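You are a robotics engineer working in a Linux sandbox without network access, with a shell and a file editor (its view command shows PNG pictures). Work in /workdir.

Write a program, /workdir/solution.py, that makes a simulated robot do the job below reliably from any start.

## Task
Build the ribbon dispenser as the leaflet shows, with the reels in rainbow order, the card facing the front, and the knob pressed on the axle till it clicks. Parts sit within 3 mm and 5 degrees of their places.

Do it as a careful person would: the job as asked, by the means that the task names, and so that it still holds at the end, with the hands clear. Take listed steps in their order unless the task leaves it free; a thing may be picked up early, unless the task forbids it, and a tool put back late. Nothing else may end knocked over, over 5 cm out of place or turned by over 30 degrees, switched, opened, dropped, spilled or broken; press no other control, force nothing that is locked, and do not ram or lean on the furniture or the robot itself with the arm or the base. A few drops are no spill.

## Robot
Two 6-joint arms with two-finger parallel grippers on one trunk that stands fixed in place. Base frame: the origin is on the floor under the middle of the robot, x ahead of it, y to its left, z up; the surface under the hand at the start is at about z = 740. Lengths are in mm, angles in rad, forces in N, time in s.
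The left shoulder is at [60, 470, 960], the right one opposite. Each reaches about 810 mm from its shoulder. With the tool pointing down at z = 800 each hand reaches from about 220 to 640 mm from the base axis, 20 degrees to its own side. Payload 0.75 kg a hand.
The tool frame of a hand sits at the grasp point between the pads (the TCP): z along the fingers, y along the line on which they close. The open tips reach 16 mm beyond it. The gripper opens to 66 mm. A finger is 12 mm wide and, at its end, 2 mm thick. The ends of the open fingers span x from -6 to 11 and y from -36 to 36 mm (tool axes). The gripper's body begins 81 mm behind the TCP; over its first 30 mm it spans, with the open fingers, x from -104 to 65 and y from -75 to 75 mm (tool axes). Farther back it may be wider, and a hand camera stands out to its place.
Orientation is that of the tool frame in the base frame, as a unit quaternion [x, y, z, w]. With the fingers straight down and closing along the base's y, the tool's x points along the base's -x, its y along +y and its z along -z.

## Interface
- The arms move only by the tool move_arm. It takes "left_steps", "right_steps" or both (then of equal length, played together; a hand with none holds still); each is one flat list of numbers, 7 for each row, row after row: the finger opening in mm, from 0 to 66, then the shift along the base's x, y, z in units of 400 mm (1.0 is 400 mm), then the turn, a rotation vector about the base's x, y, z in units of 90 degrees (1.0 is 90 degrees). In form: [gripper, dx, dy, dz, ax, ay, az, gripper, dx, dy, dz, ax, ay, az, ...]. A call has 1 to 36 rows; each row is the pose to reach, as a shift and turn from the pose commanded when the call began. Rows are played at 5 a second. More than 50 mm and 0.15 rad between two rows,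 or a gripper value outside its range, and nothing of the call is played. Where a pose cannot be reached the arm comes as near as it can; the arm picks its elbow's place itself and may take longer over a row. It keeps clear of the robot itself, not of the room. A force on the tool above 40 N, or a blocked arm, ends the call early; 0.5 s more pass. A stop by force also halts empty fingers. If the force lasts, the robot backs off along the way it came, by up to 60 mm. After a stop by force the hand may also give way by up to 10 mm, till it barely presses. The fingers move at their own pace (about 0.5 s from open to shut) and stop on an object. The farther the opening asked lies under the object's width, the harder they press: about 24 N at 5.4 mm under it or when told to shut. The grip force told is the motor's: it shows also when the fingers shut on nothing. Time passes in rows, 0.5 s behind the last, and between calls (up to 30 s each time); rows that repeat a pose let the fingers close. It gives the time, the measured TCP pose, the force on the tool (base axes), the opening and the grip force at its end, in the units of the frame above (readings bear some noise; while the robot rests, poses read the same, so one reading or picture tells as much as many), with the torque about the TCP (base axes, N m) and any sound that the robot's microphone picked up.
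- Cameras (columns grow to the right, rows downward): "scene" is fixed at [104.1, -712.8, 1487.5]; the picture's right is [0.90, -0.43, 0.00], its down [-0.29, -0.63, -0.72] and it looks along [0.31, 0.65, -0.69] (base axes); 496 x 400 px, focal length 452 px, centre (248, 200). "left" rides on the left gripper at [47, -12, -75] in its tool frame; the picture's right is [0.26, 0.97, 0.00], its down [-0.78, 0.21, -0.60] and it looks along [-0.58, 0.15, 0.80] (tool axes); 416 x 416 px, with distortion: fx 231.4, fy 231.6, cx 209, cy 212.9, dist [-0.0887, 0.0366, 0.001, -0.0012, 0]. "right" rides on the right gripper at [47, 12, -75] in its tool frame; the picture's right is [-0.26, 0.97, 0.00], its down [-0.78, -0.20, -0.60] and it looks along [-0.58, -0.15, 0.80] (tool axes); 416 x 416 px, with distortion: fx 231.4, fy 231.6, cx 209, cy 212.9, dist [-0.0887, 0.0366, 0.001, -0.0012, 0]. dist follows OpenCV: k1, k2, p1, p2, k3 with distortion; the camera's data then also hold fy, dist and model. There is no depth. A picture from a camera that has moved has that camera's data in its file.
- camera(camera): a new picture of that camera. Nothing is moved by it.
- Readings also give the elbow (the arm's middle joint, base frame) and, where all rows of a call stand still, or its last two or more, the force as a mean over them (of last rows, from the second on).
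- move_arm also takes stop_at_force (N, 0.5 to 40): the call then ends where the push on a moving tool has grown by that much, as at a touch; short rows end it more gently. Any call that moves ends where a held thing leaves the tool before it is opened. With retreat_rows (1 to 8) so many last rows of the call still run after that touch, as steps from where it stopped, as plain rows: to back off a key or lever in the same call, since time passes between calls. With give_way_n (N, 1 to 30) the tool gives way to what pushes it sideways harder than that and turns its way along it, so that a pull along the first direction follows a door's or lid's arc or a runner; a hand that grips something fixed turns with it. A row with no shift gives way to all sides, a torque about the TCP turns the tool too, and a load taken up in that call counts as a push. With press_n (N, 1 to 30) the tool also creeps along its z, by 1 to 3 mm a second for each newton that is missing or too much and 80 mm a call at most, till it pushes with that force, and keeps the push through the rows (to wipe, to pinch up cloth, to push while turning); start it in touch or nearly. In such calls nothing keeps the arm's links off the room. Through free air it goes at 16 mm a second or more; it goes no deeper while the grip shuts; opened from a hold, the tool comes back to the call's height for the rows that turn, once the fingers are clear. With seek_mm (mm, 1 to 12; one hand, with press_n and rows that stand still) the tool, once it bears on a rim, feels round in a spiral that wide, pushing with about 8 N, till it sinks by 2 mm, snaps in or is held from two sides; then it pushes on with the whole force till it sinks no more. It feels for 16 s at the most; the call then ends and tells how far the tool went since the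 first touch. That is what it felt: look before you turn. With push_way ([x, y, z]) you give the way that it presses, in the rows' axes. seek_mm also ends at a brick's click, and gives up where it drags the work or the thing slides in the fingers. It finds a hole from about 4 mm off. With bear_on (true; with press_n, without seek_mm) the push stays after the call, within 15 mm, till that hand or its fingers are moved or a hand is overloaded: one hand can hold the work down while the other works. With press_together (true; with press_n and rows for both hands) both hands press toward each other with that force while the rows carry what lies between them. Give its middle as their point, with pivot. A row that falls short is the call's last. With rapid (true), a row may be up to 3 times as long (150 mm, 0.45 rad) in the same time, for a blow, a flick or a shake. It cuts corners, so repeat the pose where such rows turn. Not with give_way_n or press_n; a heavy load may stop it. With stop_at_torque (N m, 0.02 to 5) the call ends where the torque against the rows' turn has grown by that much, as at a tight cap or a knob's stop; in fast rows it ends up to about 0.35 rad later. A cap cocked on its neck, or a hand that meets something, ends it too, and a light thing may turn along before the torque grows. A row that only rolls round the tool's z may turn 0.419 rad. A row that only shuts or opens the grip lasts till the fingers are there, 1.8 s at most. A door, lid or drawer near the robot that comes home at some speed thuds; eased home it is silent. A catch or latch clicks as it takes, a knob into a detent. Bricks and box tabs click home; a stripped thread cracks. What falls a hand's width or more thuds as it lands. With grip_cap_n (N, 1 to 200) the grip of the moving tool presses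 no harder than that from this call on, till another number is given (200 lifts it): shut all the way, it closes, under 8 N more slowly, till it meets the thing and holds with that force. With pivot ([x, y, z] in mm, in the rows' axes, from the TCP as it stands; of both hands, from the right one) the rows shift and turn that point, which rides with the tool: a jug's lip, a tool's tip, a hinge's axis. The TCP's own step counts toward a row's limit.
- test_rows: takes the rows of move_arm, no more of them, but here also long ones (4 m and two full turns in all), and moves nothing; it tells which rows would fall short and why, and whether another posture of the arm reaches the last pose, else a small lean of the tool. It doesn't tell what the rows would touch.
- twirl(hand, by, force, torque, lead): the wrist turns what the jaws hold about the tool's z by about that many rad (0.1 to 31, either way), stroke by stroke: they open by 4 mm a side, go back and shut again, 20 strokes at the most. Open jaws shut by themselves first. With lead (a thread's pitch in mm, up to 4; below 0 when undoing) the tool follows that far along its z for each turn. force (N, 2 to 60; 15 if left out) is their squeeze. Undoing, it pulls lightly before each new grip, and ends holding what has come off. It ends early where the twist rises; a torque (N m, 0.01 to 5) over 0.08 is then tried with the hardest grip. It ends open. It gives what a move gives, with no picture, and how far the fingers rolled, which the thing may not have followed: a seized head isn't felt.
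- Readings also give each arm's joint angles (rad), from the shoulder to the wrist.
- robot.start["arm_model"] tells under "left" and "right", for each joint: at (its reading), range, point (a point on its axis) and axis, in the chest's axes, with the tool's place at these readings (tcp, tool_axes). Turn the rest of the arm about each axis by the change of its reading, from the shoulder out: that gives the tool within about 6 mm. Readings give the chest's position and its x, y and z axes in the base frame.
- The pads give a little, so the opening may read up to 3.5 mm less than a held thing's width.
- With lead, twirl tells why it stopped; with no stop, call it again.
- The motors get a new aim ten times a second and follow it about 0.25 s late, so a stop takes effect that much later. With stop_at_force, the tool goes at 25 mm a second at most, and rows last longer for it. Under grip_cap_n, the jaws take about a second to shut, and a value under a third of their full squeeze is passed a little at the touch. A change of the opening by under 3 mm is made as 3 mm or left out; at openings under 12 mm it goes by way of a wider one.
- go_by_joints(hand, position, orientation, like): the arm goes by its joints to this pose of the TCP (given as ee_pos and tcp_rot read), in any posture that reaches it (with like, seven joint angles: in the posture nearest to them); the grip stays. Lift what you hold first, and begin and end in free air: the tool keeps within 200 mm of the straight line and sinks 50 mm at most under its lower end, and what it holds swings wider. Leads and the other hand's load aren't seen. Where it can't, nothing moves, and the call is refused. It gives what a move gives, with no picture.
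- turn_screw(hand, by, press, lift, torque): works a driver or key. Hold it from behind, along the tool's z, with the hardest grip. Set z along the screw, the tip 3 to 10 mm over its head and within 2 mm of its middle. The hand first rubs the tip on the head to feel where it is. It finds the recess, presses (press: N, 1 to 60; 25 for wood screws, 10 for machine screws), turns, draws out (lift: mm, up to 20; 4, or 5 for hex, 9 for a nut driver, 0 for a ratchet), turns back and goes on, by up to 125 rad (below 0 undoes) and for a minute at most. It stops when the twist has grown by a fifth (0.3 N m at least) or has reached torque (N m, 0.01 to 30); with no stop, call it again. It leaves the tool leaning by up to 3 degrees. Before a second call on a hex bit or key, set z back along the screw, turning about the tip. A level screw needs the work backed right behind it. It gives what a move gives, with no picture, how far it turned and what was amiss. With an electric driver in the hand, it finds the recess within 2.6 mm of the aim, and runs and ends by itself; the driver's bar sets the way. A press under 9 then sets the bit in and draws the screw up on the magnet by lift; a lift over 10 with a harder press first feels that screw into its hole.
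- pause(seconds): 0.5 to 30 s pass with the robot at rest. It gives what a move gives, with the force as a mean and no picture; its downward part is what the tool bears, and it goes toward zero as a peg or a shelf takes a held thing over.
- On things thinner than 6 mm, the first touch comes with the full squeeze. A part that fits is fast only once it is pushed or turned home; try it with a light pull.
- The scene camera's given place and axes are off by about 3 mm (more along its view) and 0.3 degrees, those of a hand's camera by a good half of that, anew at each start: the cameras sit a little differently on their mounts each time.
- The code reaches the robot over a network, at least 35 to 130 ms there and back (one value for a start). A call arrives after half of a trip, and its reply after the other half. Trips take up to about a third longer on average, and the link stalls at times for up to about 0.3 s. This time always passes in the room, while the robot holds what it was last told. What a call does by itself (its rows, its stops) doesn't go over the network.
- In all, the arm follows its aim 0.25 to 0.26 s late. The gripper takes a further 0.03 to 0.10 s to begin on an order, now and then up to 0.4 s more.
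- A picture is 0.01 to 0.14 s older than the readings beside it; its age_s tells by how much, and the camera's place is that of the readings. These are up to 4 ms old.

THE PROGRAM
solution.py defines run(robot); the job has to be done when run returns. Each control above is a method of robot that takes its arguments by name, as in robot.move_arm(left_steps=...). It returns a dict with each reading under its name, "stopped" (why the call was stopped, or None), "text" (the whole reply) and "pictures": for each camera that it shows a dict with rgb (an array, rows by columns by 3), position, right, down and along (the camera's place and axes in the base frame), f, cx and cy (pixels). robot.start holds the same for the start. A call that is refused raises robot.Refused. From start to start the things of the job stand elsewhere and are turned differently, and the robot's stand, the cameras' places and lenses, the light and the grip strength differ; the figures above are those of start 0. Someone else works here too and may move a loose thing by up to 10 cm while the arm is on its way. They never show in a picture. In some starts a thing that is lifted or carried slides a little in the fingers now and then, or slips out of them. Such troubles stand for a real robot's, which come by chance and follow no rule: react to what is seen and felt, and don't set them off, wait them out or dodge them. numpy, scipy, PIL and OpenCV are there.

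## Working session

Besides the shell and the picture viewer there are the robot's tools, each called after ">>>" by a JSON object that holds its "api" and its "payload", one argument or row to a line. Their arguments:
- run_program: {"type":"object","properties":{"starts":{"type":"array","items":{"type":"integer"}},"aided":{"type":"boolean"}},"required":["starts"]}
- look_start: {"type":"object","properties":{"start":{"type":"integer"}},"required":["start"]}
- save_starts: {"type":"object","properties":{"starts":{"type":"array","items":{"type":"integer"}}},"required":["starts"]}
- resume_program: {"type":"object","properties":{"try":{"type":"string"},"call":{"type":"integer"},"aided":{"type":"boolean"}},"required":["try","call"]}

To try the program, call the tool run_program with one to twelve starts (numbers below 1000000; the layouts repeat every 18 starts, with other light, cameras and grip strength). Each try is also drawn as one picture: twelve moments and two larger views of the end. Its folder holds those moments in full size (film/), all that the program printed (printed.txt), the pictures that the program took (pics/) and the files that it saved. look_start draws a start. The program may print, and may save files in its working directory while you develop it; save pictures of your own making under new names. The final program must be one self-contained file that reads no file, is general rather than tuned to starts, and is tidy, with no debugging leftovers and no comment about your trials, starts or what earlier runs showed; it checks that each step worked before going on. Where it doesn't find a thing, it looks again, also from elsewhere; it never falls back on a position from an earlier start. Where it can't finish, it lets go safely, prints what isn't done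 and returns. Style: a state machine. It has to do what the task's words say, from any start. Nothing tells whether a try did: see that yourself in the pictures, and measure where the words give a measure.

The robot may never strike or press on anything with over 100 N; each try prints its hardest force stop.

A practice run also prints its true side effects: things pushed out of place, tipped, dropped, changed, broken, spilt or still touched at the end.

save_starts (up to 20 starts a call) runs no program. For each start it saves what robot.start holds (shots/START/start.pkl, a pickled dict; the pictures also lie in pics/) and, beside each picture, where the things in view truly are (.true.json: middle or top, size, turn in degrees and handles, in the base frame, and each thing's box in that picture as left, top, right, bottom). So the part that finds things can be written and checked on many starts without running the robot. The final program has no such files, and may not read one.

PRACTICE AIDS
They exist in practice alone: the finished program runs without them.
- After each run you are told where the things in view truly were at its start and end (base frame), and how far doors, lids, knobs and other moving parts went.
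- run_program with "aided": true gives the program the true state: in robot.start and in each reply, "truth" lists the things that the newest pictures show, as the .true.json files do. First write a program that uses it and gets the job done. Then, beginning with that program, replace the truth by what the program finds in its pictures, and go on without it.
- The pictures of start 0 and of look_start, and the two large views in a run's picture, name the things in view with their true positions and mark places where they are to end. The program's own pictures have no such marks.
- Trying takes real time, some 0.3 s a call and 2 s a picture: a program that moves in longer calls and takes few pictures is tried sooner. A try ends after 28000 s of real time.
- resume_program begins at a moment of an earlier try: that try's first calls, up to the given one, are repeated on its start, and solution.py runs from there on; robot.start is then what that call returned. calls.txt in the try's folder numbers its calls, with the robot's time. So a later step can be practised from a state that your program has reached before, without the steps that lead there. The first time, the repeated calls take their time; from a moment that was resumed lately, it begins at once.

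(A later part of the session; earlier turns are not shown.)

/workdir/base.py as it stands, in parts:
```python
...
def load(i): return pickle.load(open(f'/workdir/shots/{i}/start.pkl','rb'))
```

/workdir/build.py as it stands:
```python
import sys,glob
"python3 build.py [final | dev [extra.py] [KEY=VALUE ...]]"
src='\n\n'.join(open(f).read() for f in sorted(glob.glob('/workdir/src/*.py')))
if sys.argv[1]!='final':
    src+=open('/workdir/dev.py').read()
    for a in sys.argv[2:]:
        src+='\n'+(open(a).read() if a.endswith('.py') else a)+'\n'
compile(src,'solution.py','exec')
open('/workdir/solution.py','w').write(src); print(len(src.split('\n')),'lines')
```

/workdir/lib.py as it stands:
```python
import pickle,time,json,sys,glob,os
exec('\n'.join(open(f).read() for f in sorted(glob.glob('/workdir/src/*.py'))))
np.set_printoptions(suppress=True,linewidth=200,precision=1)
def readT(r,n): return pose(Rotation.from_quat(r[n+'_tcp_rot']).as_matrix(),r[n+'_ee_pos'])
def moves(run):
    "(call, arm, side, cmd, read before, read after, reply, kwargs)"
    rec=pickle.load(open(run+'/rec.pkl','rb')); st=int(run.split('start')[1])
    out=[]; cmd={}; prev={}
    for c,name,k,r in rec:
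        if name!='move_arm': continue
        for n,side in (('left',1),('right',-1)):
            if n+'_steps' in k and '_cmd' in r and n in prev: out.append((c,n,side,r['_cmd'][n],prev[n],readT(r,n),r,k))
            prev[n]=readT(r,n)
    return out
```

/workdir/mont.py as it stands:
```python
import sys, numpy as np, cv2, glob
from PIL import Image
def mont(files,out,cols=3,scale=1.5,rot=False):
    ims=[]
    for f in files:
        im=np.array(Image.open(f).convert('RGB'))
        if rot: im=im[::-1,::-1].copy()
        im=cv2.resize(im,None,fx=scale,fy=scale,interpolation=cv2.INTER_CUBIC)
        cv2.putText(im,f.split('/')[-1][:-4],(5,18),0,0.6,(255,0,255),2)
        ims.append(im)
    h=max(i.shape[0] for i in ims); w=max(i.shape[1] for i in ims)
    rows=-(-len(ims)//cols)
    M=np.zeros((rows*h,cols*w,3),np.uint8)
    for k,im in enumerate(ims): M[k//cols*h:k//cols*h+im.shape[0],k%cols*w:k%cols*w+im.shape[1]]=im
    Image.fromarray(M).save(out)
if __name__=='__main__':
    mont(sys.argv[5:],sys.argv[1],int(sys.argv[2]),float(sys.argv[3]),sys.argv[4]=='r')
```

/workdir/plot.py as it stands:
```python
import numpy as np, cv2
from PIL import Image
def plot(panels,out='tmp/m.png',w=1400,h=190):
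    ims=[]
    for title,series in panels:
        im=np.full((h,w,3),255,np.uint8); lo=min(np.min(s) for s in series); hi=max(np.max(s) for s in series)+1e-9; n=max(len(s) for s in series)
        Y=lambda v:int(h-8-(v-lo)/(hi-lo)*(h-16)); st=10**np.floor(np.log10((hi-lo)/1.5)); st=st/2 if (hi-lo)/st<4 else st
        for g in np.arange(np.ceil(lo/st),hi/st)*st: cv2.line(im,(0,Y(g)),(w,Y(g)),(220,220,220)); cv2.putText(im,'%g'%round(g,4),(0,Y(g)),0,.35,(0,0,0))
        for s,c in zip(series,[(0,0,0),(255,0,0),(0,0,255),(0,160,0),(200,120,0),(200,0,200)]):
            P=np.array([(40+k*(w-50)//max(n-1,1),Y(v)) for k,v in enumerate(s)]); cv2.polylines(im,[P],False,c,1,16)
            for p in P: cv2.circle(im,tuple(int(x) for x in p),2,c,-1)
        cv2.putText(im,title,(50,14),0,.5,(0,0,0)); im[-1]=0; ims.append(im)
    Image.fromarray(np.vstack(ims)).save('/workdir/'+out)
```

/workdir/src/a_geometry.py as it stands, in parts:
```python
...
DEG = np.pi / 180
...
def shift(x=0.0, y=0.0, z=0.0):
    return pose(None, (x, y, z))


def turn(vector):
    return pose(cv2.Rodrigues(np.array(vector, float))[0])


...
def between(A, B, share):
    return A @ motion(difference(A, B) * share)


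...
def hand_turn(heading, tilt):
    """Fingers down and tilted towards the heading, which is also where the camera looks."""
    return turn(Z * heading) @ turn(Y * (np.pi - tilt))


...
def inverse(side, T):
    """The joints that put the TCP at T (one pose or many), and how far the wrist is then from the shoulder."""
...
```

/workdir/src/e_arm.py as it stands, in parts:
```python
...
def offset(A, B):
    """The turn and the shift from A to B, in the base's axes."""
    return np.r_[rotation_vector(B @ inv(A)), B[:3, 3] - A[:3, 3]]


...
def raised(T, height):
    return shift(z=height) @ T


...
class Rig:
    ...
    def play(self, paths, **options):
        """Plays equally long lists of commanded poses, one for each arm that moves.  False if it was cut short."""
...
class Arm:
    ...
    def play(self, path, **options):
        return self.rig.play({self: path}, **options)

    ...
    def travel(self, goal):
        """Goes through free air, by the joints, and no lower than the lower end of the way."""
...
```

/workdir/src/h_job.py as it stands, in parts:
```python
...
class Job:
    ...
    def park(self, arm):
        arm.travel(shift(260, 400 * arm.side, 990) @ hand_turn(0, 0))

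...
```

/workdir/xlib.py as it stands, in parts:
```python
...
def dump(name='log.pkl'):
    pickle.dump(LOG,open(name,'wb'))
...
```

```bash
cd /workdir && sed -n '/colours/,$p' runs/010_start9/log.txt | cut -c1-150 | head -64; grep -E "SEATED|fit REEL" runs/010_start9/log.txt | cut -c1-130| tail -19; ls runs/010_start9/ov | grep REEL | head -9
```

```text
[34] colours [[64.0, 102.0, 49.0], [104.0, 65.0, 123.0], [207.0, 115.0, 44.0], [66.0, 143.0, 140.0], [172.0, 97.0, 113.0], [161.0, 51.0, 52.0], [56.0,
[34] ===== choose reel 0 t=84 real 31
[34] ===== take reel 0 t=84 real 31
[35]   travel left [536.1 227.2 865.1] margin 39 err [-2.6  1.1  2.5] r[-0.4 -0.2  0. ]
[36]   fit LEFT_MAT score 0.92 n 706 moved [-0.5  0.3 -0.1] r[-0.  0. -0.] sd [0.1 0.2 0.3] r[0.1 0.1 0.1] 0.07s
[36]   fit REEL score 0.98 n 31 moved [ 0.1  0.1 -0. ] r[ 0.   0.1 -0. ] sd [0.4 0.4 1.1] r[1.5 0.9 0.5] 0.02s
[37]   glide left by [  3.3  -0.5 -37.6] err [ 2.5 -1.1  2.9] r[-0.3 -0.6  0.1] lead [ 0.6 -0.1 -5.3] F [ 2.6 -1.2  4.2] w 65.9
[38]   fit LEFT_MAT score 0.90 n 688 moved [-0.2  0.3  0.1] r[-0.   0.1 -0. ] sd [0.1 0.1 0.2] r[0.1 0.1 0.1] 0.06s
[38]   fit REEL score 0.81 n 58 moved [-0.   0.  -0.2] r[ 0. -0.  0.] sd [0.2 0.4 1. ] r[1.5 0.5 0.4] 0.02s
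[39]   glide left by [ -2.1   1.4 -15.1] err [-0.6  0.1  0.5] r[-0.  -0.1 -0.3] lead [ 1.3  0.3 -5.9] F [ 3.2 -1.3  4.4] w 34.0
[40]   glide left by [  0.6  -0.1 -14.5] err [-0.1 -0.2 -0. ] r[-0.  -0.1 -0.3] lead [ 1.3  0.6 -5.9] F [ 2.8 -1.3  3.8] w 34.0
[41]   glide left by [ 0.1  0.2 -9. ] err [-2.   0.8 -3.3] r[ 0.3  0.7 -0. ] lead [ 3.  -0.1 -2.7] F [-7.7  3.1  2. ] w 34.0
[42]   glide left by [ 2.  -0.8 -1.7] err [ 1.5 -0.8  1.3] r[-0.1 -0.3  0. ] lead [ 1.6  0.6 -4. ] F [ 2.8 -1.7  3.2] w 34.0
[43]   glide left by [-1.5  0.8 -1.3] err [-0.3  0.1 -2.1] r[-0.  -0.1  0. ] lead [ 1.9  0.6 -1.9] F [ 5.3 -2.8  2.2] w 34.0
[44]   glide left by [ 0.3 -0.1  2.1] err [-1.2  1.4 -0.2] r[0.1 0.4 0. ] lead [ 3.  -0.8 -1.7] F [-12.4   5.2   0.1] w 34.0
[45]   glide left by [ 1.2 -1.4  0.2] err [-0.5  2.1 -0. ] r[0.3 0.3 0. ] lead [ 3.4 -2.8 -1.8] F [-8.7  4.6  1.1] w 34.0
[46]   glide left by [ 0.5 -2.1  0. ] err [ 1.4 -0.3  0.2] r[-0.  -0.4  0.1] lead [ 2.1 -2.5 -2. ] F [-5.4  3.3  1.7] w 34.0
[47]   grip left 0 -> 13.1 32.8 hand moved [-0.  -0.8 -0. ] r[-0.  0. -0.]
[48]   glide left by [ 0.  0. 10.] err [-0.4 -0.1 -1.9] r[-0.1  0.   0.1] lead [ 7.  -4.  20.8] F [ 2.3 -0.8 -6. ] w 13.1
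[49]   glide left by [ 0.4  0.1 16.9] err [ 0.2 -0.5 -0.4] r[-0.1  0.   0. ] lead [ 6.2 -3.2 21.3] F [ 2.8 -2.1 -4.9] w 13.1
[50]   glide left by [-0.2  0.5 50.4] err [-0.2  0.1  0.2] r[-0.1 -0.1 -0.2] lead [ 4.4 -2.2 21.3] F [-0.7  0.5 -5. ] w 13.1
[51]   fit REEL score 0.92 n 65 moved [-0.5  0.3  0.3] r[0.  0.9 0.1] sd [0.1 0.3 0.6] r[2.9 0.3 0.4] 0.02s
[51] ===== put reel 0 t=104 real 37
[52]   travel left [414.2 -74.8 871.2] margin 28 err [-0.5  3.3 -1.7] r[ 0.2  0.4 -0.4]
[53]   fit STAND score 0.83 n 1463 moved [ 0.3 -0.3  0.4] r[ 0.  -0.   0.1] sd [0.2 0.2 0.3] r[0.1 0.1 0.1] 0.09s
[53]   fit REEL score 0.93 n 61 moved [ 0.1  0.1 -0. ] r[-0.   0.1 -0.1] sd [0.2 0.2 0.5] r[1.5 0.4 0.4] 0.02s
[54]   glide left by [  1.3  -2.1 -13.5] err [ 0.9 -1.1 -0.6] r[-0.3 -0.4  0.2] lead [-0.7 -1.2 -1.9] F [0.6 0.7 3.4] w 13.1
[55]   fit STAND score 0.83 n 1424 moved [0.  0.3 0.2] r[ 0. -0.  0.] sd [0.2 0.2 0.3] r[0.1 0.1 0.1] 0.08s
[55]   fit REEL score 0.93 n 65 moved [-0.1  0.1 -0.1] r[0. 0. 0.] sd [0.1 0.3 0.5] r[1.5 0.3 0.4] 0.02s
[56]   glide left by [ -1.1   1.8 -19.4] err [-1.5 -0.1 -2.4] r[-0.3  0.  -0.3] lead [ 0.5  0.2 -3.6] F [ 0.2 -2.4  3.8] w 13.1
[57]   fit STAND score 0.84 n 1354 moved [ 0.1 -0.1  0.4] r[ 0. -0.  0.] sd [0.2 0.2 0.3] r[0.1 0.1 0.1] 0.08s
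[57]   fit REEL score 0.92 n 54 moved [-0.1 -0.2  0. ] r[0.  0.1 0.1] sd [0.2 0.3 0.5] r[1.5 0.5 0.4] 0.02s
[58]   glide left by [  1.6   0.6 -15.6] err [-0.9  1.  -3. ] r[ 0.3 -0.  -0.2] lead [ 1.2  0.1 -1.6] F [-3.2  4.7  2.4] w 13.1
[59]   fit STAND score 0.83 n 1254 moved [-0.2 -0.1  0.3] r[ 0. -0.  0.] sd [0.2 0.2 0.2] r[0.1 0.1 0.1] 0.07s
[59]   fit REEL score 0.97 n 53 moved [-0.1  0.  -0. ] r[0.  0.2 0.1] sd [0.2 0.2 0.5] r[1.5 0.5 0.5] 0.02s
[60]   glide left by [ 0.8 -0.5 -1.3] err [ 0.3  1.9 -0.4] r[0.1 0.3 0. ] lead [ 0.8 -1.  -1.6] F [-1.5  2.5  2.7] w 13.1
[61]   glide left by [-0.3 -1.9 -2.6] err [ 0.2  2.4 -2.2] r[0.3 0.3 0.1] lead [ 0.4 -3.1 -0.1] F [-4.2  6.5  2.8] w 13.1
[62]   glide left by [-0.2 -2.4  2.2] err [ 1.5 -0.3 -0.9] r[-0.1 -0.5  0.1] lead [-0.9 -2.8  0.8] F [-2.1  4.1  2.7] w 13.1
[63]   glide left by [-1.5  0.3  0.9] err [ 0.1 -0.6 -1.4] r[-0.3 -0.2  0.1] lead [-1.  -2.3  2.3] F [-0.3  3.8  1. ] w 13.1
[64]   fit STAND score 0.82 n 1163 moved [-0.1 -0.   0.1] r[ 0. -0.  0.] sd [0.2 0.2 0.2] r[0.1 0.1 0.1] 0.06s
[64]   fit REEL score 0.97 n 37 moved [-0.  -0.1 -0.1] r[ 0.   0.  -0.1] sd [0.2 0.2 0.5] r[1.5 0.5 0.5] 0.01s
[65]   grip left 19.1 -> 19.2 0.1 hand moved [-0.4  0.9 -0.6] r[-0.  -0.  -0.3]
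[66]   glide left by [0. 0. 8.] err [-2.2  2.3 -6.9] r[0.9 0.7 0.1] lead [ 2.8 -7.2 29.6] F [ 0.1  1.1 -5.4] w 19.2
[67]   glide left by [ 2.2 -2.3 18.9] err [ 1.  -1.3  2.5] r[-0.4 -0.4 -0. ] lead [ 1.5 -5.2 27.4] F [ 2.  -1.6 -4.2] w 19.2
[68]   glide left by [ 0.  0. 30.] err [-1.   0.6 -2.8] r[ 0.2  0.3 -0.2] lead [ 1.7 -4.5 30.1] F [ 0.1  0.3 -6.3] w 65.9
[69]   fit STAND score 0.81 n 1353 moved [0.4 0.1 0.1] r[ 0.  -0.  -0.1] sd [0.2 0.2 0.3] r[0.1 0.1 0.1] 0.08s
[69]   fit REEL score 0.97 n 18 moved [ 0.8  1.1 -0.3] r[ 0.   0.1 -0. ] sd [0.3 0.2 1.1] r[2.  0.8 0.4] 0.02s
[69] SEATED reel 0 [ 0.8  1.1 -0.3] r[-0.   0.1 -0. ]
[70]   glide left by [ 0.  0. 30.] err [-0.   0.4 -0.2] r[-0.1 -0.2 -0.1] lead [ 1.  -3.2 29.9] F [-0.2  0.4 -5. ] w 65.9
[70] ===== choose reel 1 t=122 real 46
[70] ===== take reel 1 t=122 real 46
[71]   travel left [437.6 285.8 861.7] margin 147 err [-3.   1.8 -7.1] r[ 0.2  1.  -0. ]
[72]   fit LEFT_MAT score 0.92 n 787 moved [-0.3 -0.2 -0.1] r[-0.1  0.   0. ] sd [0.1 0.2 0.2] r[0.1 0.1 0.1] 0.07s
[72]   fit REEL score 0.97 n 32 moved [ 0.  -0.6  0.5] r[-0.   0.1  0. ] sd [0.4 0.4 1. ] r[1.5 0.9 0.5] 0.02s
[73]   glide left by [  2.5  -1.6 -27.4] err [2.4 0.1 5. ] r[-0.7 -0.7  0.1] lead [-1.2 -1.  -8. ] F [2.  0.4 3.9] w 65.9
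[74]   fit LEFT_MAT score 0.93 n 860 moved [-0.2  0.1  0.3] r[-0.  0.  0.] sd [0.1 0.1 0.2] r[0.1 0.1 0.1] 0.07s
[74]   fit REEL score 0.82 n 57 moved [ 0.1 -0.3  0.2] r[ 0.  -0.3  0. ] sd [0.2 0.4 0.9] r[1.5 0.5 0.4] 0.02s
[75]   glide left by [ -2.7  -0.2 -16.7] err [-0.1 -0.  -0.7] r[ 0.1 -0.  -0.3] lead [-1.7 -0.9 -7.6] F [-0.3  1.5  1.6] w 34.0
[76]   glide left by [  0.1   0.  -13.3] err [-0.6 -1.   1. ] r[ 0.1  0.2 -0. ] lead [-1.4  0.1 -8.7] F [ 1.8 -0.2  4.1] w 34.0
[77]   glide left by [  0.6   1.  -10. ] err [-0.7 -0.3  0.2] r[ 0.  -0.2  0. ] lead [-0.9  0.4 -8.9] F [ 2.1 -1.2  3.2] w 34.0
[78]   glide left by [ 0.7  0.3 -5.2] err [-1.  -0.1 -0.8] r[ 0.1 -0.2  0. ] lead [ 0.1  0.6 -8.1] F [-1.   0.6  2.5] w 34.0
[79]   grip left 0 -> 13.1 32.7 hand moved [-0.1 -0.4 -0.3] r[-0.2  0.2 -0. ]
[80]   glide left by [ 0.  0. 10.] err [-0.9  0.2  3.5] r[-0.  -0.1 -0. ] lead [ 7.3 -2.8  9.6] F [ 0.9  1.5 -5.2] w 13.1
[81]   glide left by [ 0.9 -0.2 11.5] err [ 1.7 -0.4  4.1] r[-0.4 -0.9  0. ] lead [ 6.8 -3.  10.2] F [-0.3 -0.3 -6.4] w 13.1
[74]   fit REEL score 0.82 n 57 moved [ 0.1 -0.3  0.2] r[ 0.  -0.3  0. ] sd [0.2 0.4 0.9] r[1.5 0.5 0.4] 0.02s
[83]   fit REEL score 0.92 n 57 moved [-0.2  1.  -0.6] r[0.1 0.4 0.2] sd [0.2 0.4 0.6] r[2.9 0.4 0.4] 0.02s
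[85]   fit REEL score 0.89 n 58 moved [ 0.1  0.  -0. ] r[-0.  -0.2 -0.2] sd [0.1 0.3 0.5] r[1.5 0.3 0.4] 0.02s
[87]   fit REEL score 0.91 n 58 moved [-0.   0.  -0.1] r[-0.   0.1 -0. ] sd [0.1 0.3 0.5] r[1.5 0.3 0.4] 0.02s
[89]   fit REEL score 0.85 n 58 moved [-0.  -0.1 -0.1] r[-0.  -0.1  0.2] sd [0.1 0.3 0.4] r[1.5 0.3 0.4] 0.02s
[91]   fit REEL score 0.93 n 59 moved [ 0. -0. -0.] r[ 0.  -0.1 -0.1] sd [0.1 0.3 0.5] r[1.5 0.3 0.4] 0.02s
[97]   fit REEL score 0.94 n 52 moved [ 0.1 -0.1  0. ] r[ 0.  -0.2 -0.1] sd [0.2 0.3 0.4] r[1.5 0.5 0.4] 0.02s
[102]   fit REEL score 0.85 n 65 moved [-0.6 -1.   0.3] r[-0.  -0.2 -0.1] sd [0.1 0.3 0.9] r[2.  0.4 0.3] 0.16s
[102] SEATED reel 1 [-0.6 -1.   0.3] r[-0.  -0.2 -0.1]
[105]   fit REEL score 0.97 n 33 moved [ 0.1 -0.3  0.4] r[-0.   0.  -0.1] sd [0.3 0.4 1. ] r[1.5 0.8 0.5] 0.02s
[107]   fit REEL score 0.95 n 34 moved [-0.   0.2 -0. ] r[-0.  -0.  -0.1] sd [0.3 0.4 0.8] r[1.5 0.7 0.4] 0.02s
[117]   fit REEL score 0.91 n 65 moved [ 0.  -0.1 -0.2] r[ 0.1 -0.3 -0.1] sd [0.1 0.3 0.6] r[2.9 0.3 0.4] 0.02s
[119]   fit REEL score 0.84 n 65 moved [-0.   0.1 -0.2] r[ 0.  -0.   0.1] sd [0.1 0.3 0.4] r[1.5 0.3 0.3] 0.02s
[121]   fit REEL score 0.84 n 65 moved [-0. -0. -0.] r[ 0.1  0.  -0. ] sd [0.1 0.3 0.5] r[1.5 0.3 0.4] 0.02s
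[123]   fit REEL score 0.88 n 64 moved [ 0.  -0.2  0. ] r[-0.   0.   0.1] sd [0.1 0.3 0.4] r[1.5 0.3 0.4] 0.02s
[125]   fit REEL score 0.89 n 65 moved [ 0.1 -0.1  0.1] r[ 0.  -0.1 -0. ] sd [0.1 0.3 0.5] r[1.5 0.3 0.4] 0.02s
[131]   fit REEL score 0.90 n 60 moved [ 0.1 -0.1  0.1] r[ 0.  -0.3 -0. ] sd [0.2 0.3 0.5] r[1.5 0.4 0.4] 0.02s
[136]   fit REEL score 0.88 n 63 moved [-0.4 -1.1  0.3] r[-0.  -0.2 -0.1] sd [0.1 0.3 0.8] r[2.  0.4 0.3] 0.02s
[136] SEATED reel 2 [-0.4 -1.1  0.3] r[ 0.  -0.2 -0.1]
0036_17_REEL.jpg
0038_19_REEL.jpg
0051_20_REEL.jpg
0053_22_REEL.jpg
0055_24_REEL.jpg
0057_26_REEL.jpg
0059_28_REEL.jpg
0064_30_REEL.jpg
0069_32_REEL.jpg
```

```bash
cd /workdir && grep colours runs/010_start9/log.txt; cd runs/010_start9/ov && python3 ../../../mont.py /workdir/tmp/m.png 3 0.62 n 0038_19_REEL.jpg 0051_20_REEL.jpg 0059_28_REEL.jpg 0064_29_STAND.jpg 0069_32_REEL.jpg 0136*REEL.jpg
```

```text
[34] colours [[64.0, 102.0, 49.0], [104.0, 65.0, 123.0], [207.0, 115.0, 44.0], [66.0, 143.0, 140.0], [172.0, 97.0, 113.0], [161.0, 51.0, 52.0], [56.0, 85.0, 145.0], [224.0, 173.0, 60.0]] [3, 3, 3, 3, 3, 3, 3, 2]
```

View /workdir/tmp/m.png

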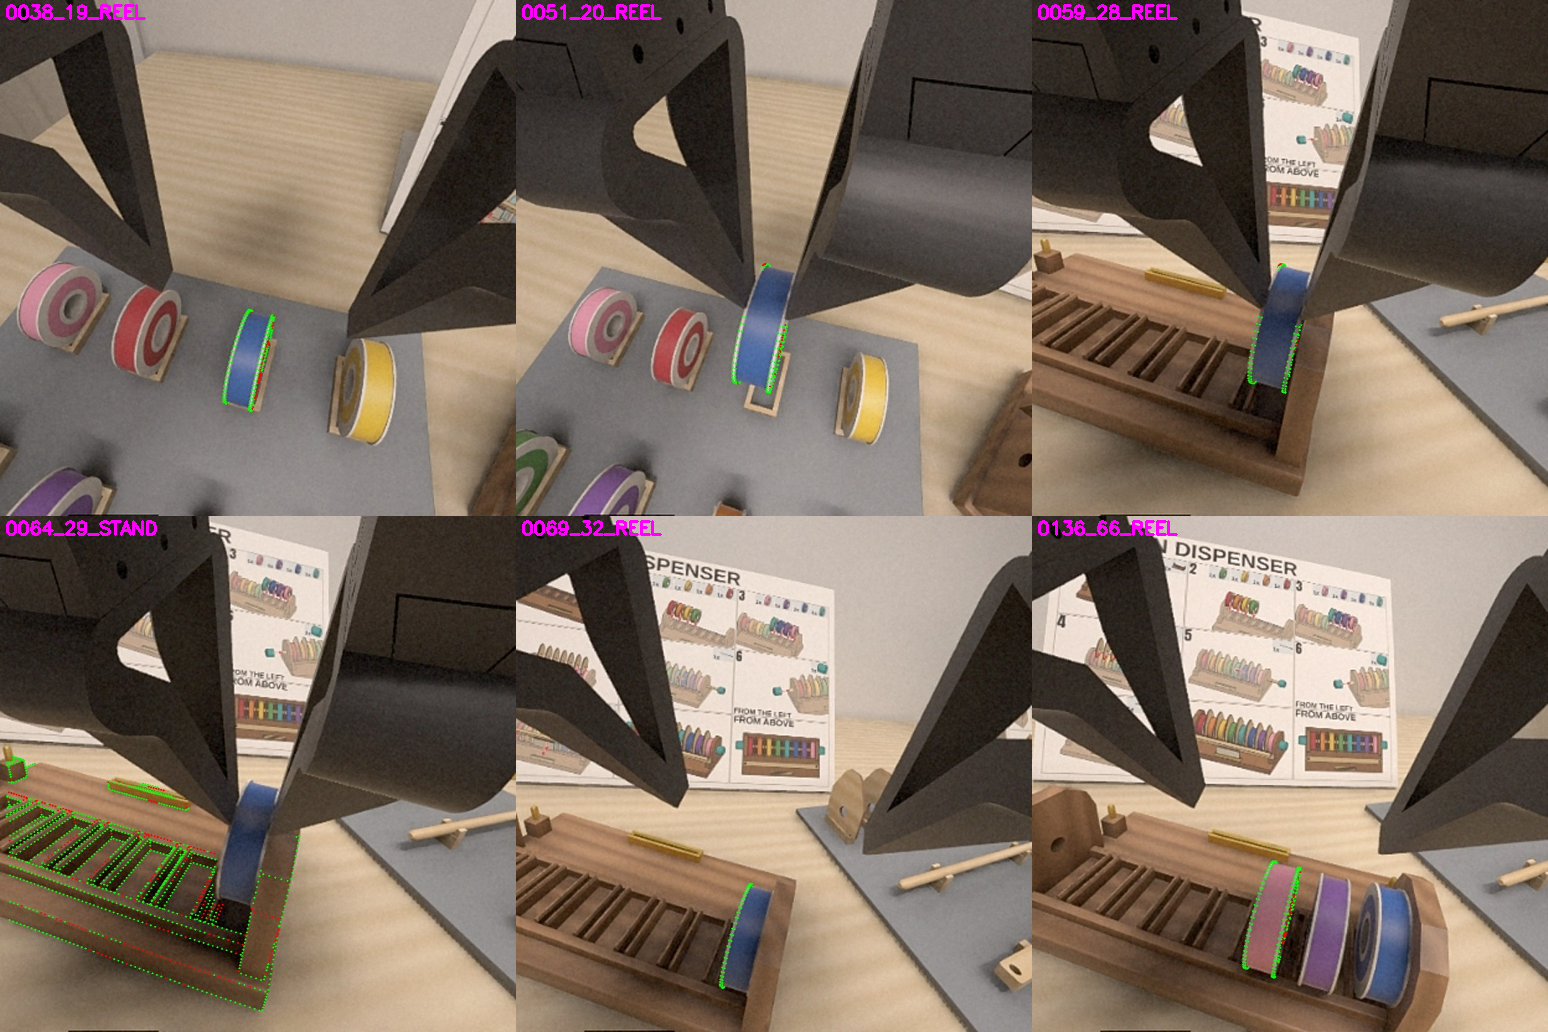

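```bash
cd /workdir && cat > t22.py <<'EOF'
from lib import *
M=moves('runs/010_start9'); pc=None
for c,n,side,cmd,a,b,r,k in M:
    if n!='left': continue
    qa,qb,qc=(inverse(side,T)[0] for T in (a,b,cmd))
    if 36<c<69 or 106<c<118: print(c,len(k['left_steps'])//7,'dcmd',np.round((qc-pc)*1e3).astype(int),'dq',np.round((qb-qa)*1e3).astype(int),'lead',np.round((qc-qb)*1e3).astype(int), 'Fq',np.round(r['left_wrist_force']))
    pc=qc
EOF
python3 t22.py
```

```text
37 5 dcmd [  0  56  26   6 -78   1] dq [  0  55  18   5 -78  -2] lead [ -2  20 -18   6  12   0] Fq [ 3. -1.  4.]
39 3 dcmd [  1  17  21   0 -28   4] dq [ -1  14  25   0 -30   6] lead [  0  23 -23   5  14  -2] Fq [ 3. -1.  4.]
40 3 dcmd [  0  24   6   0 -28  -5] dq [  0  22  10   0 -32  -1] lead [  0  25 -26   4  18  -6] Fq [ 3. -1.  4.]
41 2 dcmd [  1  15   4  -1 -16  -4] dq [ 1 22  1 -1 -8 -3] lead [  1  17 -24   5  10  -6] Fq [-8.  3.  2.]
42 2 dcmd [  0   0   6   1 -19   0] dq [  0   0   1   1 -19   0] lead [  1  17 -18   5  10  -6] Fq [ 3. -2.  3.]
43 2 dcmd [0 0 5 0 0 0] dq [ -1   0  13   1 -10  -1] lead [  1  17 -26   4  20  -4] Fq [ 5. -3.  2.]
44 2 dcmd [ 1  0 -7 -1 10  1] dq [ 3  0 -7 -3 16  4] lead [ -1  17 -26   7  13  -7] Fq [-12.   5.   0.]
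45 2 dcmd [-2  0 -1  2 -7 -3] dq [ 0  1 -2  5  2 -2] lead [ -3  16 -24   4   5  -8] Fq [-9.  5.  1.]
46 2 dcmd [-2 -1  2 -2 -8 -1] dq [ -3  -1   1   0 -13  -5] lead [ -3  16 -23   1  10  -5] Fq [-5.  3.  2.]
47 4 dcmd [0 0 0 0 0 0] dq [-1  1 -3  0  1 -1] lead [ -1  14 -21   1   8  -3] Fq [-12.   6.   2.]
48 4 dcmd [  0 -53  -7   0  22   0] dq [  0 -14  -2  -2  15   0] lead [ -2 -25 -26   3  15  -3] Fq [ 2. -1. -6.]
49 3 dcmd [  0 -22 -19   2  41   1] dq [  0 -21 -19   0  40   1] lead [ -2 -26 -25   6  17  -3] Fq [ 3. -2. -5.]
50 6 dcmd [  0 -57 -69   2 127   0] dq [  0 -60 -65   2 123   3] lead [ -2 -23 -29   6  20  -6] Fq [-1.  0. -5.]
52 13 dcmd [-595  111  -56  277 -472 -125] dq [-592   78  -65  273 -460 -119] lead [ -5   9 -21  10   8 -12] Fq [-4.  9.  2.]
54 3 dcmd [ -3  27   9  21 -33 -31] dq [ -5  27   1  27 -35 -39] lead [ -3  10 -13   3  10  -5] Fq [1. 1. 3.]
56 3 dcmd [  2  22  34   2 -46  -7] dq [  1  16  43   1 -57  -9] lead [ -1  16 -21   4  22  -3] Fq [ 0. -2.  4.]
58 3 dcmd [  2  25   7  13 -28 -14] dq [  0  30   4  15 -24 -12] lead [  0  11 -18   2  17  -4] Fq [-3.  5.  2.]
60 2 dcmd [  2   1   4  -2 -11  -1] dq [  5   1   1 -13  -5   9] lead [ -3  11 -15  13  10 -14] Fq [-2.  2.  3.]
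61 2 dcmd [-3  8 -3  9 -7 -9] dq [-1  7  2  7 -6 -7] lead [ -6  12 -20  15   9 -16] Fq [-4.  6.  3.]
62 2 dcmd [-2  0 -5  2 -2 -2] dq [ -3   3  -4  14 -10 -11] lead [ -5   9 -21   3  16  -7] Fq [-2.  4.  3.]
63 2 dcmd [  0  -3  -1 -12   8   9] dq [ 0 -1  3 -6 -2  0] lead [ -5   8 -26  -3  26   2] Fq [-0.  4.  1.]
65 3 dcmd [0 0 0 0 0 0] dq [ 0  1  0 -4  1  6] lead [ -5   7 -25   1  26  -4] Fq [ 2. -1.  2.]
66 4 dcmd [  0 -43  -5  -5  16   8] dq [ -1  -1  -9 -12  29  11] lead [ -4 -35 -22   8  13  -8] Fq [ 0.  1. -5.]
67 3 dcmd [  1 -27  -6  -1  12   8] dq [  0 -30  -6   4   7   4] lead [ -4 -32 -21   3  18  -4] Fq [ 2. -2. -4.]
68 4 dcmd [  0 -36 -35 -19  68  28] dq [  0 -34 -31 -24  67  34] lead [ -4 -34 -25   8  19  -9] Fq [ 0.  0. -6.]
108 3 dcmd [ -3  29  -8   4 -23   0] dq [ -4  34  -1  10 -18  -3] lead [ -6  17 -19  11   3  -9] Fq [-9.  2.  2.]
109 2 dcmd [  0  22   1  -4 -38   0] dq [  0  19  -1  -3 -39   3] lead [ -6  19 -17  10   4 -13] Fq [-5.  1.  2.]
110 2 dcmd [  0  19   8   1 -22  -5] dq [  0  20   1  -3 -22   0] lead [ -6  18 -10  14   4 -18] Fq [-3.  0.  3.]
111 2 dcmd [  0   9  10   5 -12  -7] dq [  0   6  11   8 -15 -14] lead [ -5  21 -11  12   7 -10] Fq [1. 1. 3.]
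112 2 dcmd [ 1  3 -1 -3  3  8] dq [ 1  4  0 -1  2  7] lead [ -5  20 -13  10   8  -9] Fq [ 0. -0.  2.]
113 4 dcmd [0 0 0 0 0 0] dq [ 1  0  1 -6  0  5] lead [ -6  20 -13  16   8 -14] Fq [-1.  1.  5.]
114 4 dcmd [  0 -63  -5  -2  24   2] dq [  1 -22  -1  -4  27   5] lead [ -6 -21 -17  18   6 -17] Fq [ 0.  0. -6.]
115 3 dcmd [ -1 -28 -14   0  35   1] dq [ -1 -29 -11   2  35  -1] lead [ -6 -20 -21  16   6 -15] Fq [-1. -0. -6.]
116 6 dcmd [  0 -81 -54  -8 132  12] dq [  0 -78 -57  -5 131  11] lead [ -6 -22 -18  13   7 -14] Fq [-0. -0. -6.]
```

```bash
cd /workdir && cat > x1.py <<'EOF'
def exp(self):
    A=self.left; self.park(self.right); self.park(A); OUT={}
    T=shift(430,-30,900)@hand_turn(-35*DEG,20*DEG)
    for tag,n,hold,step,opt in (('1+0',1,0,3,{}),('1+1',1,1,3,{}),('6+1',6,1,3,{}),('1+6',1,6,3,{}),('tiny',1,1,.5,{}),('big',3,1,12,{}),('still',1,1,0,{}),('force',1,1,3,dict(stop_at_force=30))):
        L=[]
        for rep in range(2 if step<10 else 5):
            A.travel(raised(T,60)); A.travel(T)
            for k in range(18 if step<10 else 6):
                a=A.command; b=raised(a,-step)
                A.play([between(a,b,(j+1)/n) for j in range(n)]+[b]*hold,**opt)
                L.append((rep,A.command,A.reading))
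        OUT[tag]=L
    pickle.dump(OUT,open('out.pkl','wb'))
Job.look_around=exp
EOF
python3 build.py dev x1.py
```

```text
1320 lines
```

>>> {"api": "run_program", "payload": {
  "starts": [9]
}}

```text
start 9: the program ran to its end; ended at 415 s after 322 calls; force stops 0; side effects: none; picture: runs/011_start9/film.png
truly, at the start (base frame, mm): ribbon stand middle [484.0, -16.0, 776.0], turned 57.0 degrees; ribbon reel middle [533.0, 289.0, 772.0], turned -179.0 degrees; ribbon reel middle [439.0, 227.0, 772.0], turned -179.0 degrees; ribbon reel middle [535.0, 169.0, 772.0], turned -179.0 degrees; ribbon reel middle [437.0, 347.0, 772.0], turned -179.0 degrees; ribbon reel middle [440.0, 167.0, 772.0], turned -179.0 degrees; ribbon reel middle [534.0, 229.0, 772.0], turned -179.0 degrees; ribbon reel middle [438.0, 287.0, 772.0], turned -179.0 degrees; ribbon reel middle [532.0, 349.0, 772.0], turned -179.0 degrees; plywood divider middle [530.0, -214.0, 782.0], turned 2.0 degrees; plywood divider middle [531.0, -252.0, 782.0], turned 2.0 degrees; plywood divider middle [532.0, -290.0, 782.0], turned 2.0 degrees; plywood divider middle [533.0, -328.0, 782.0], turned 2.0 degrees; plywood divider middle [534.0, -366.0, 782.0], turned 2.0 degrees; plywood divider middle [535.0, -404.0, 782.0], turned 2.0 degrees; plywood divider middle [536.0, -442.0, 782.0], turned 2.0 degrees
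truly, at the end (base frame, mm): ribbon stand middle [484.0, -16.0, 776.0], turned 57.0 degrees; ribbon reel middle [533.0, 289.0, 772.0], turned -179.0 degrees; ribbon reel middle [439.0, 227.0, 772.0], turned -179.0 degrees; ribbon reel middle [535.0, 169.0, 772.0], turned -179.0 degrees; ribbon reel middle [437.0, 347.0, 772.0], turned -179.0 degrees; ribbon reel middle [440.0, 167.0, 772.0], turned -179.0 degrees; ribbon reel middle [534.0, 229.0, 772.0], turned -179.0 degrees; ribbon reel middle [438.0, 287.0, 772.0], turned -179.0 degrees; ribbon reel middle [532.0, 349.0, 772.0], turned -179.0 degrees; plywood divider middle [531.0, -252.0, 782.0], turned 2.0 degrees; plywood divider middle [532.0, -290.0, 782.0], turned 2.0 degrees; plywood divider middle [533.0, -328.0, 782.0], turned 2.0 degrees; plywood divider middle [534.0, -366.0, 782.0], turned 2.0 degrees; plywood divider middle [535.0, -404.0, 782.0], turned 2.0 degrees; plywood divider middle [536.0, -442.0, 782.0], turned 2.0 degrees; axle rod middle [442.0, -330.0, 763.0], turned -178.0 degrees
calls 322 sim 415 s, real 91 s
```

```bash
cd /workdir && cat > t23.py <<'EOF'
from lib import *
from plot import plot
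np.set_printoptions(precision=2)
O=pickle.load(open('runs/011_start9/out.pkl','rb')); P=[]
R=turn(Z*35*DEG)[:3,:3]
for tag,L in O.items():
    E=np.array([np.r_[R@offset(c,r)[3:],R@offset(c,r)[:3]/DEG] for _,c,r in L]); rep=np.array([l[0] for l in L])
    Q=np.array([inverse(1,r)[0]-inverse(1,c)[0] for _,c,r in L])*1e3
    d=lambda A,k:(A[k:]-A[:-k])[rep[k:]==rep[:-k]]
    print(tag,'d1',d(E,1).std(0),'d2',d(E,2).std(0)[:3],'d4',d(E,4).std(0)[:3],'q',d(Q,1).std(0).round(1))
    P.append((tag,list((E[:,:3]-E[:,:3].mean(0)).T)))
    if tag=='1+1': print(np.corrcoef(d(Q,1).T)); print(np.corrcoef(d(E,1).T))
plot(P,h=130,w=1000)
EOF
python3 t23.py
```

```text
1+0 d1 [0.47 0.2  1.12 0.07 0.12 0.08] d2 [0.46 0.25 1.52] d4 [0.6  0.27 2.71] q [0.5 1.9 4.1 1.4 2.9 1.7]
1+1 d1 [0.41 0.23 0.95 0.08 0.13 0.07] d2 [0.48 0.26 1.09] d4 [0.57 0.36 1.41] q [0.6 1.5 4.2 1.7 3.8 2.1]
[[ 1.    0.09 -0.07 -0.89  0.09  0.72]
 [ 0.09  1.   -0.72 -0.21  0.85  0.32]
 [-0.07 -0.72  1.    0.22 -0.93 -0.38]
 [-0.89 -0.21  0.22  1.   -0.22 -0.86]
 [ 0.09  0.85 -0.93 -0.22  1.    0.4 ]
 [ 0.72  0.32 -0.38 -0.86  0.4   1.  ]]
[[ 1.   -0.66  0.93 -0.41 -0.61 -0.05]
 [-0.66  1.   -0.66  0.2   0.53  0.15]
 [ 0.93 -0.66  1.   -0.31 -0.55 -0.12]
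 [-0.41  0.2  -0.31  1.    0.4   0.27]
 [-0.61  0.53 -0.55  0.4   1.   -0.17]
 [-0.05  0.15 -0.12  0.27 -0.17  1.  ]]
6+1 d1 [0.41 0.18 0.98 0.07 0.12 0.07] d2 [0.51 0.2  1.19] d4 [0.42 0.21 1.06] q [0.5 1.3 3.5 1.6 3.1 1.7]
1+6 d1 [0.52 0.2  1.15 0.08 0.12 0.06] d2 [0.57 0.19 1.18] d4 [0.67 0.29 1.52] q [0.5 1.2 3.8 1.5 2.5 1.7]
tiny d1 [0.15 0.1  0.49 0.04 0.07 0.02] d2 [0.2  0.14 0.69] d4 [0.29 0.19 1.11] q [0.3 0.9 2.2 0.9 2.3 0.7]
big d1 [0.6  0.33 2.78 0.1  0.25 0.08] d2 [0.78 0.41 4.31] d4 [0.7  0.38 4.16] q [0.4 4.3 5.5 0.9 3.8 1.6]
still d1 [0.07 0.07 0.06 0.02 0.04 0.01] d2 [0.09 0.1  0.08] d4 [0.11 0.14 0.11] q [0.2 0.8 1.6 0.6 1.4 0.4]
force d1 [0.43 0.25 1.11 0.07 0.11 0.07] d2 [0.56 0.3  1.47] d4 [0.46 0.26 1.62] q [0.4 1.4 3.6 1.4 2.6 1.6]
```

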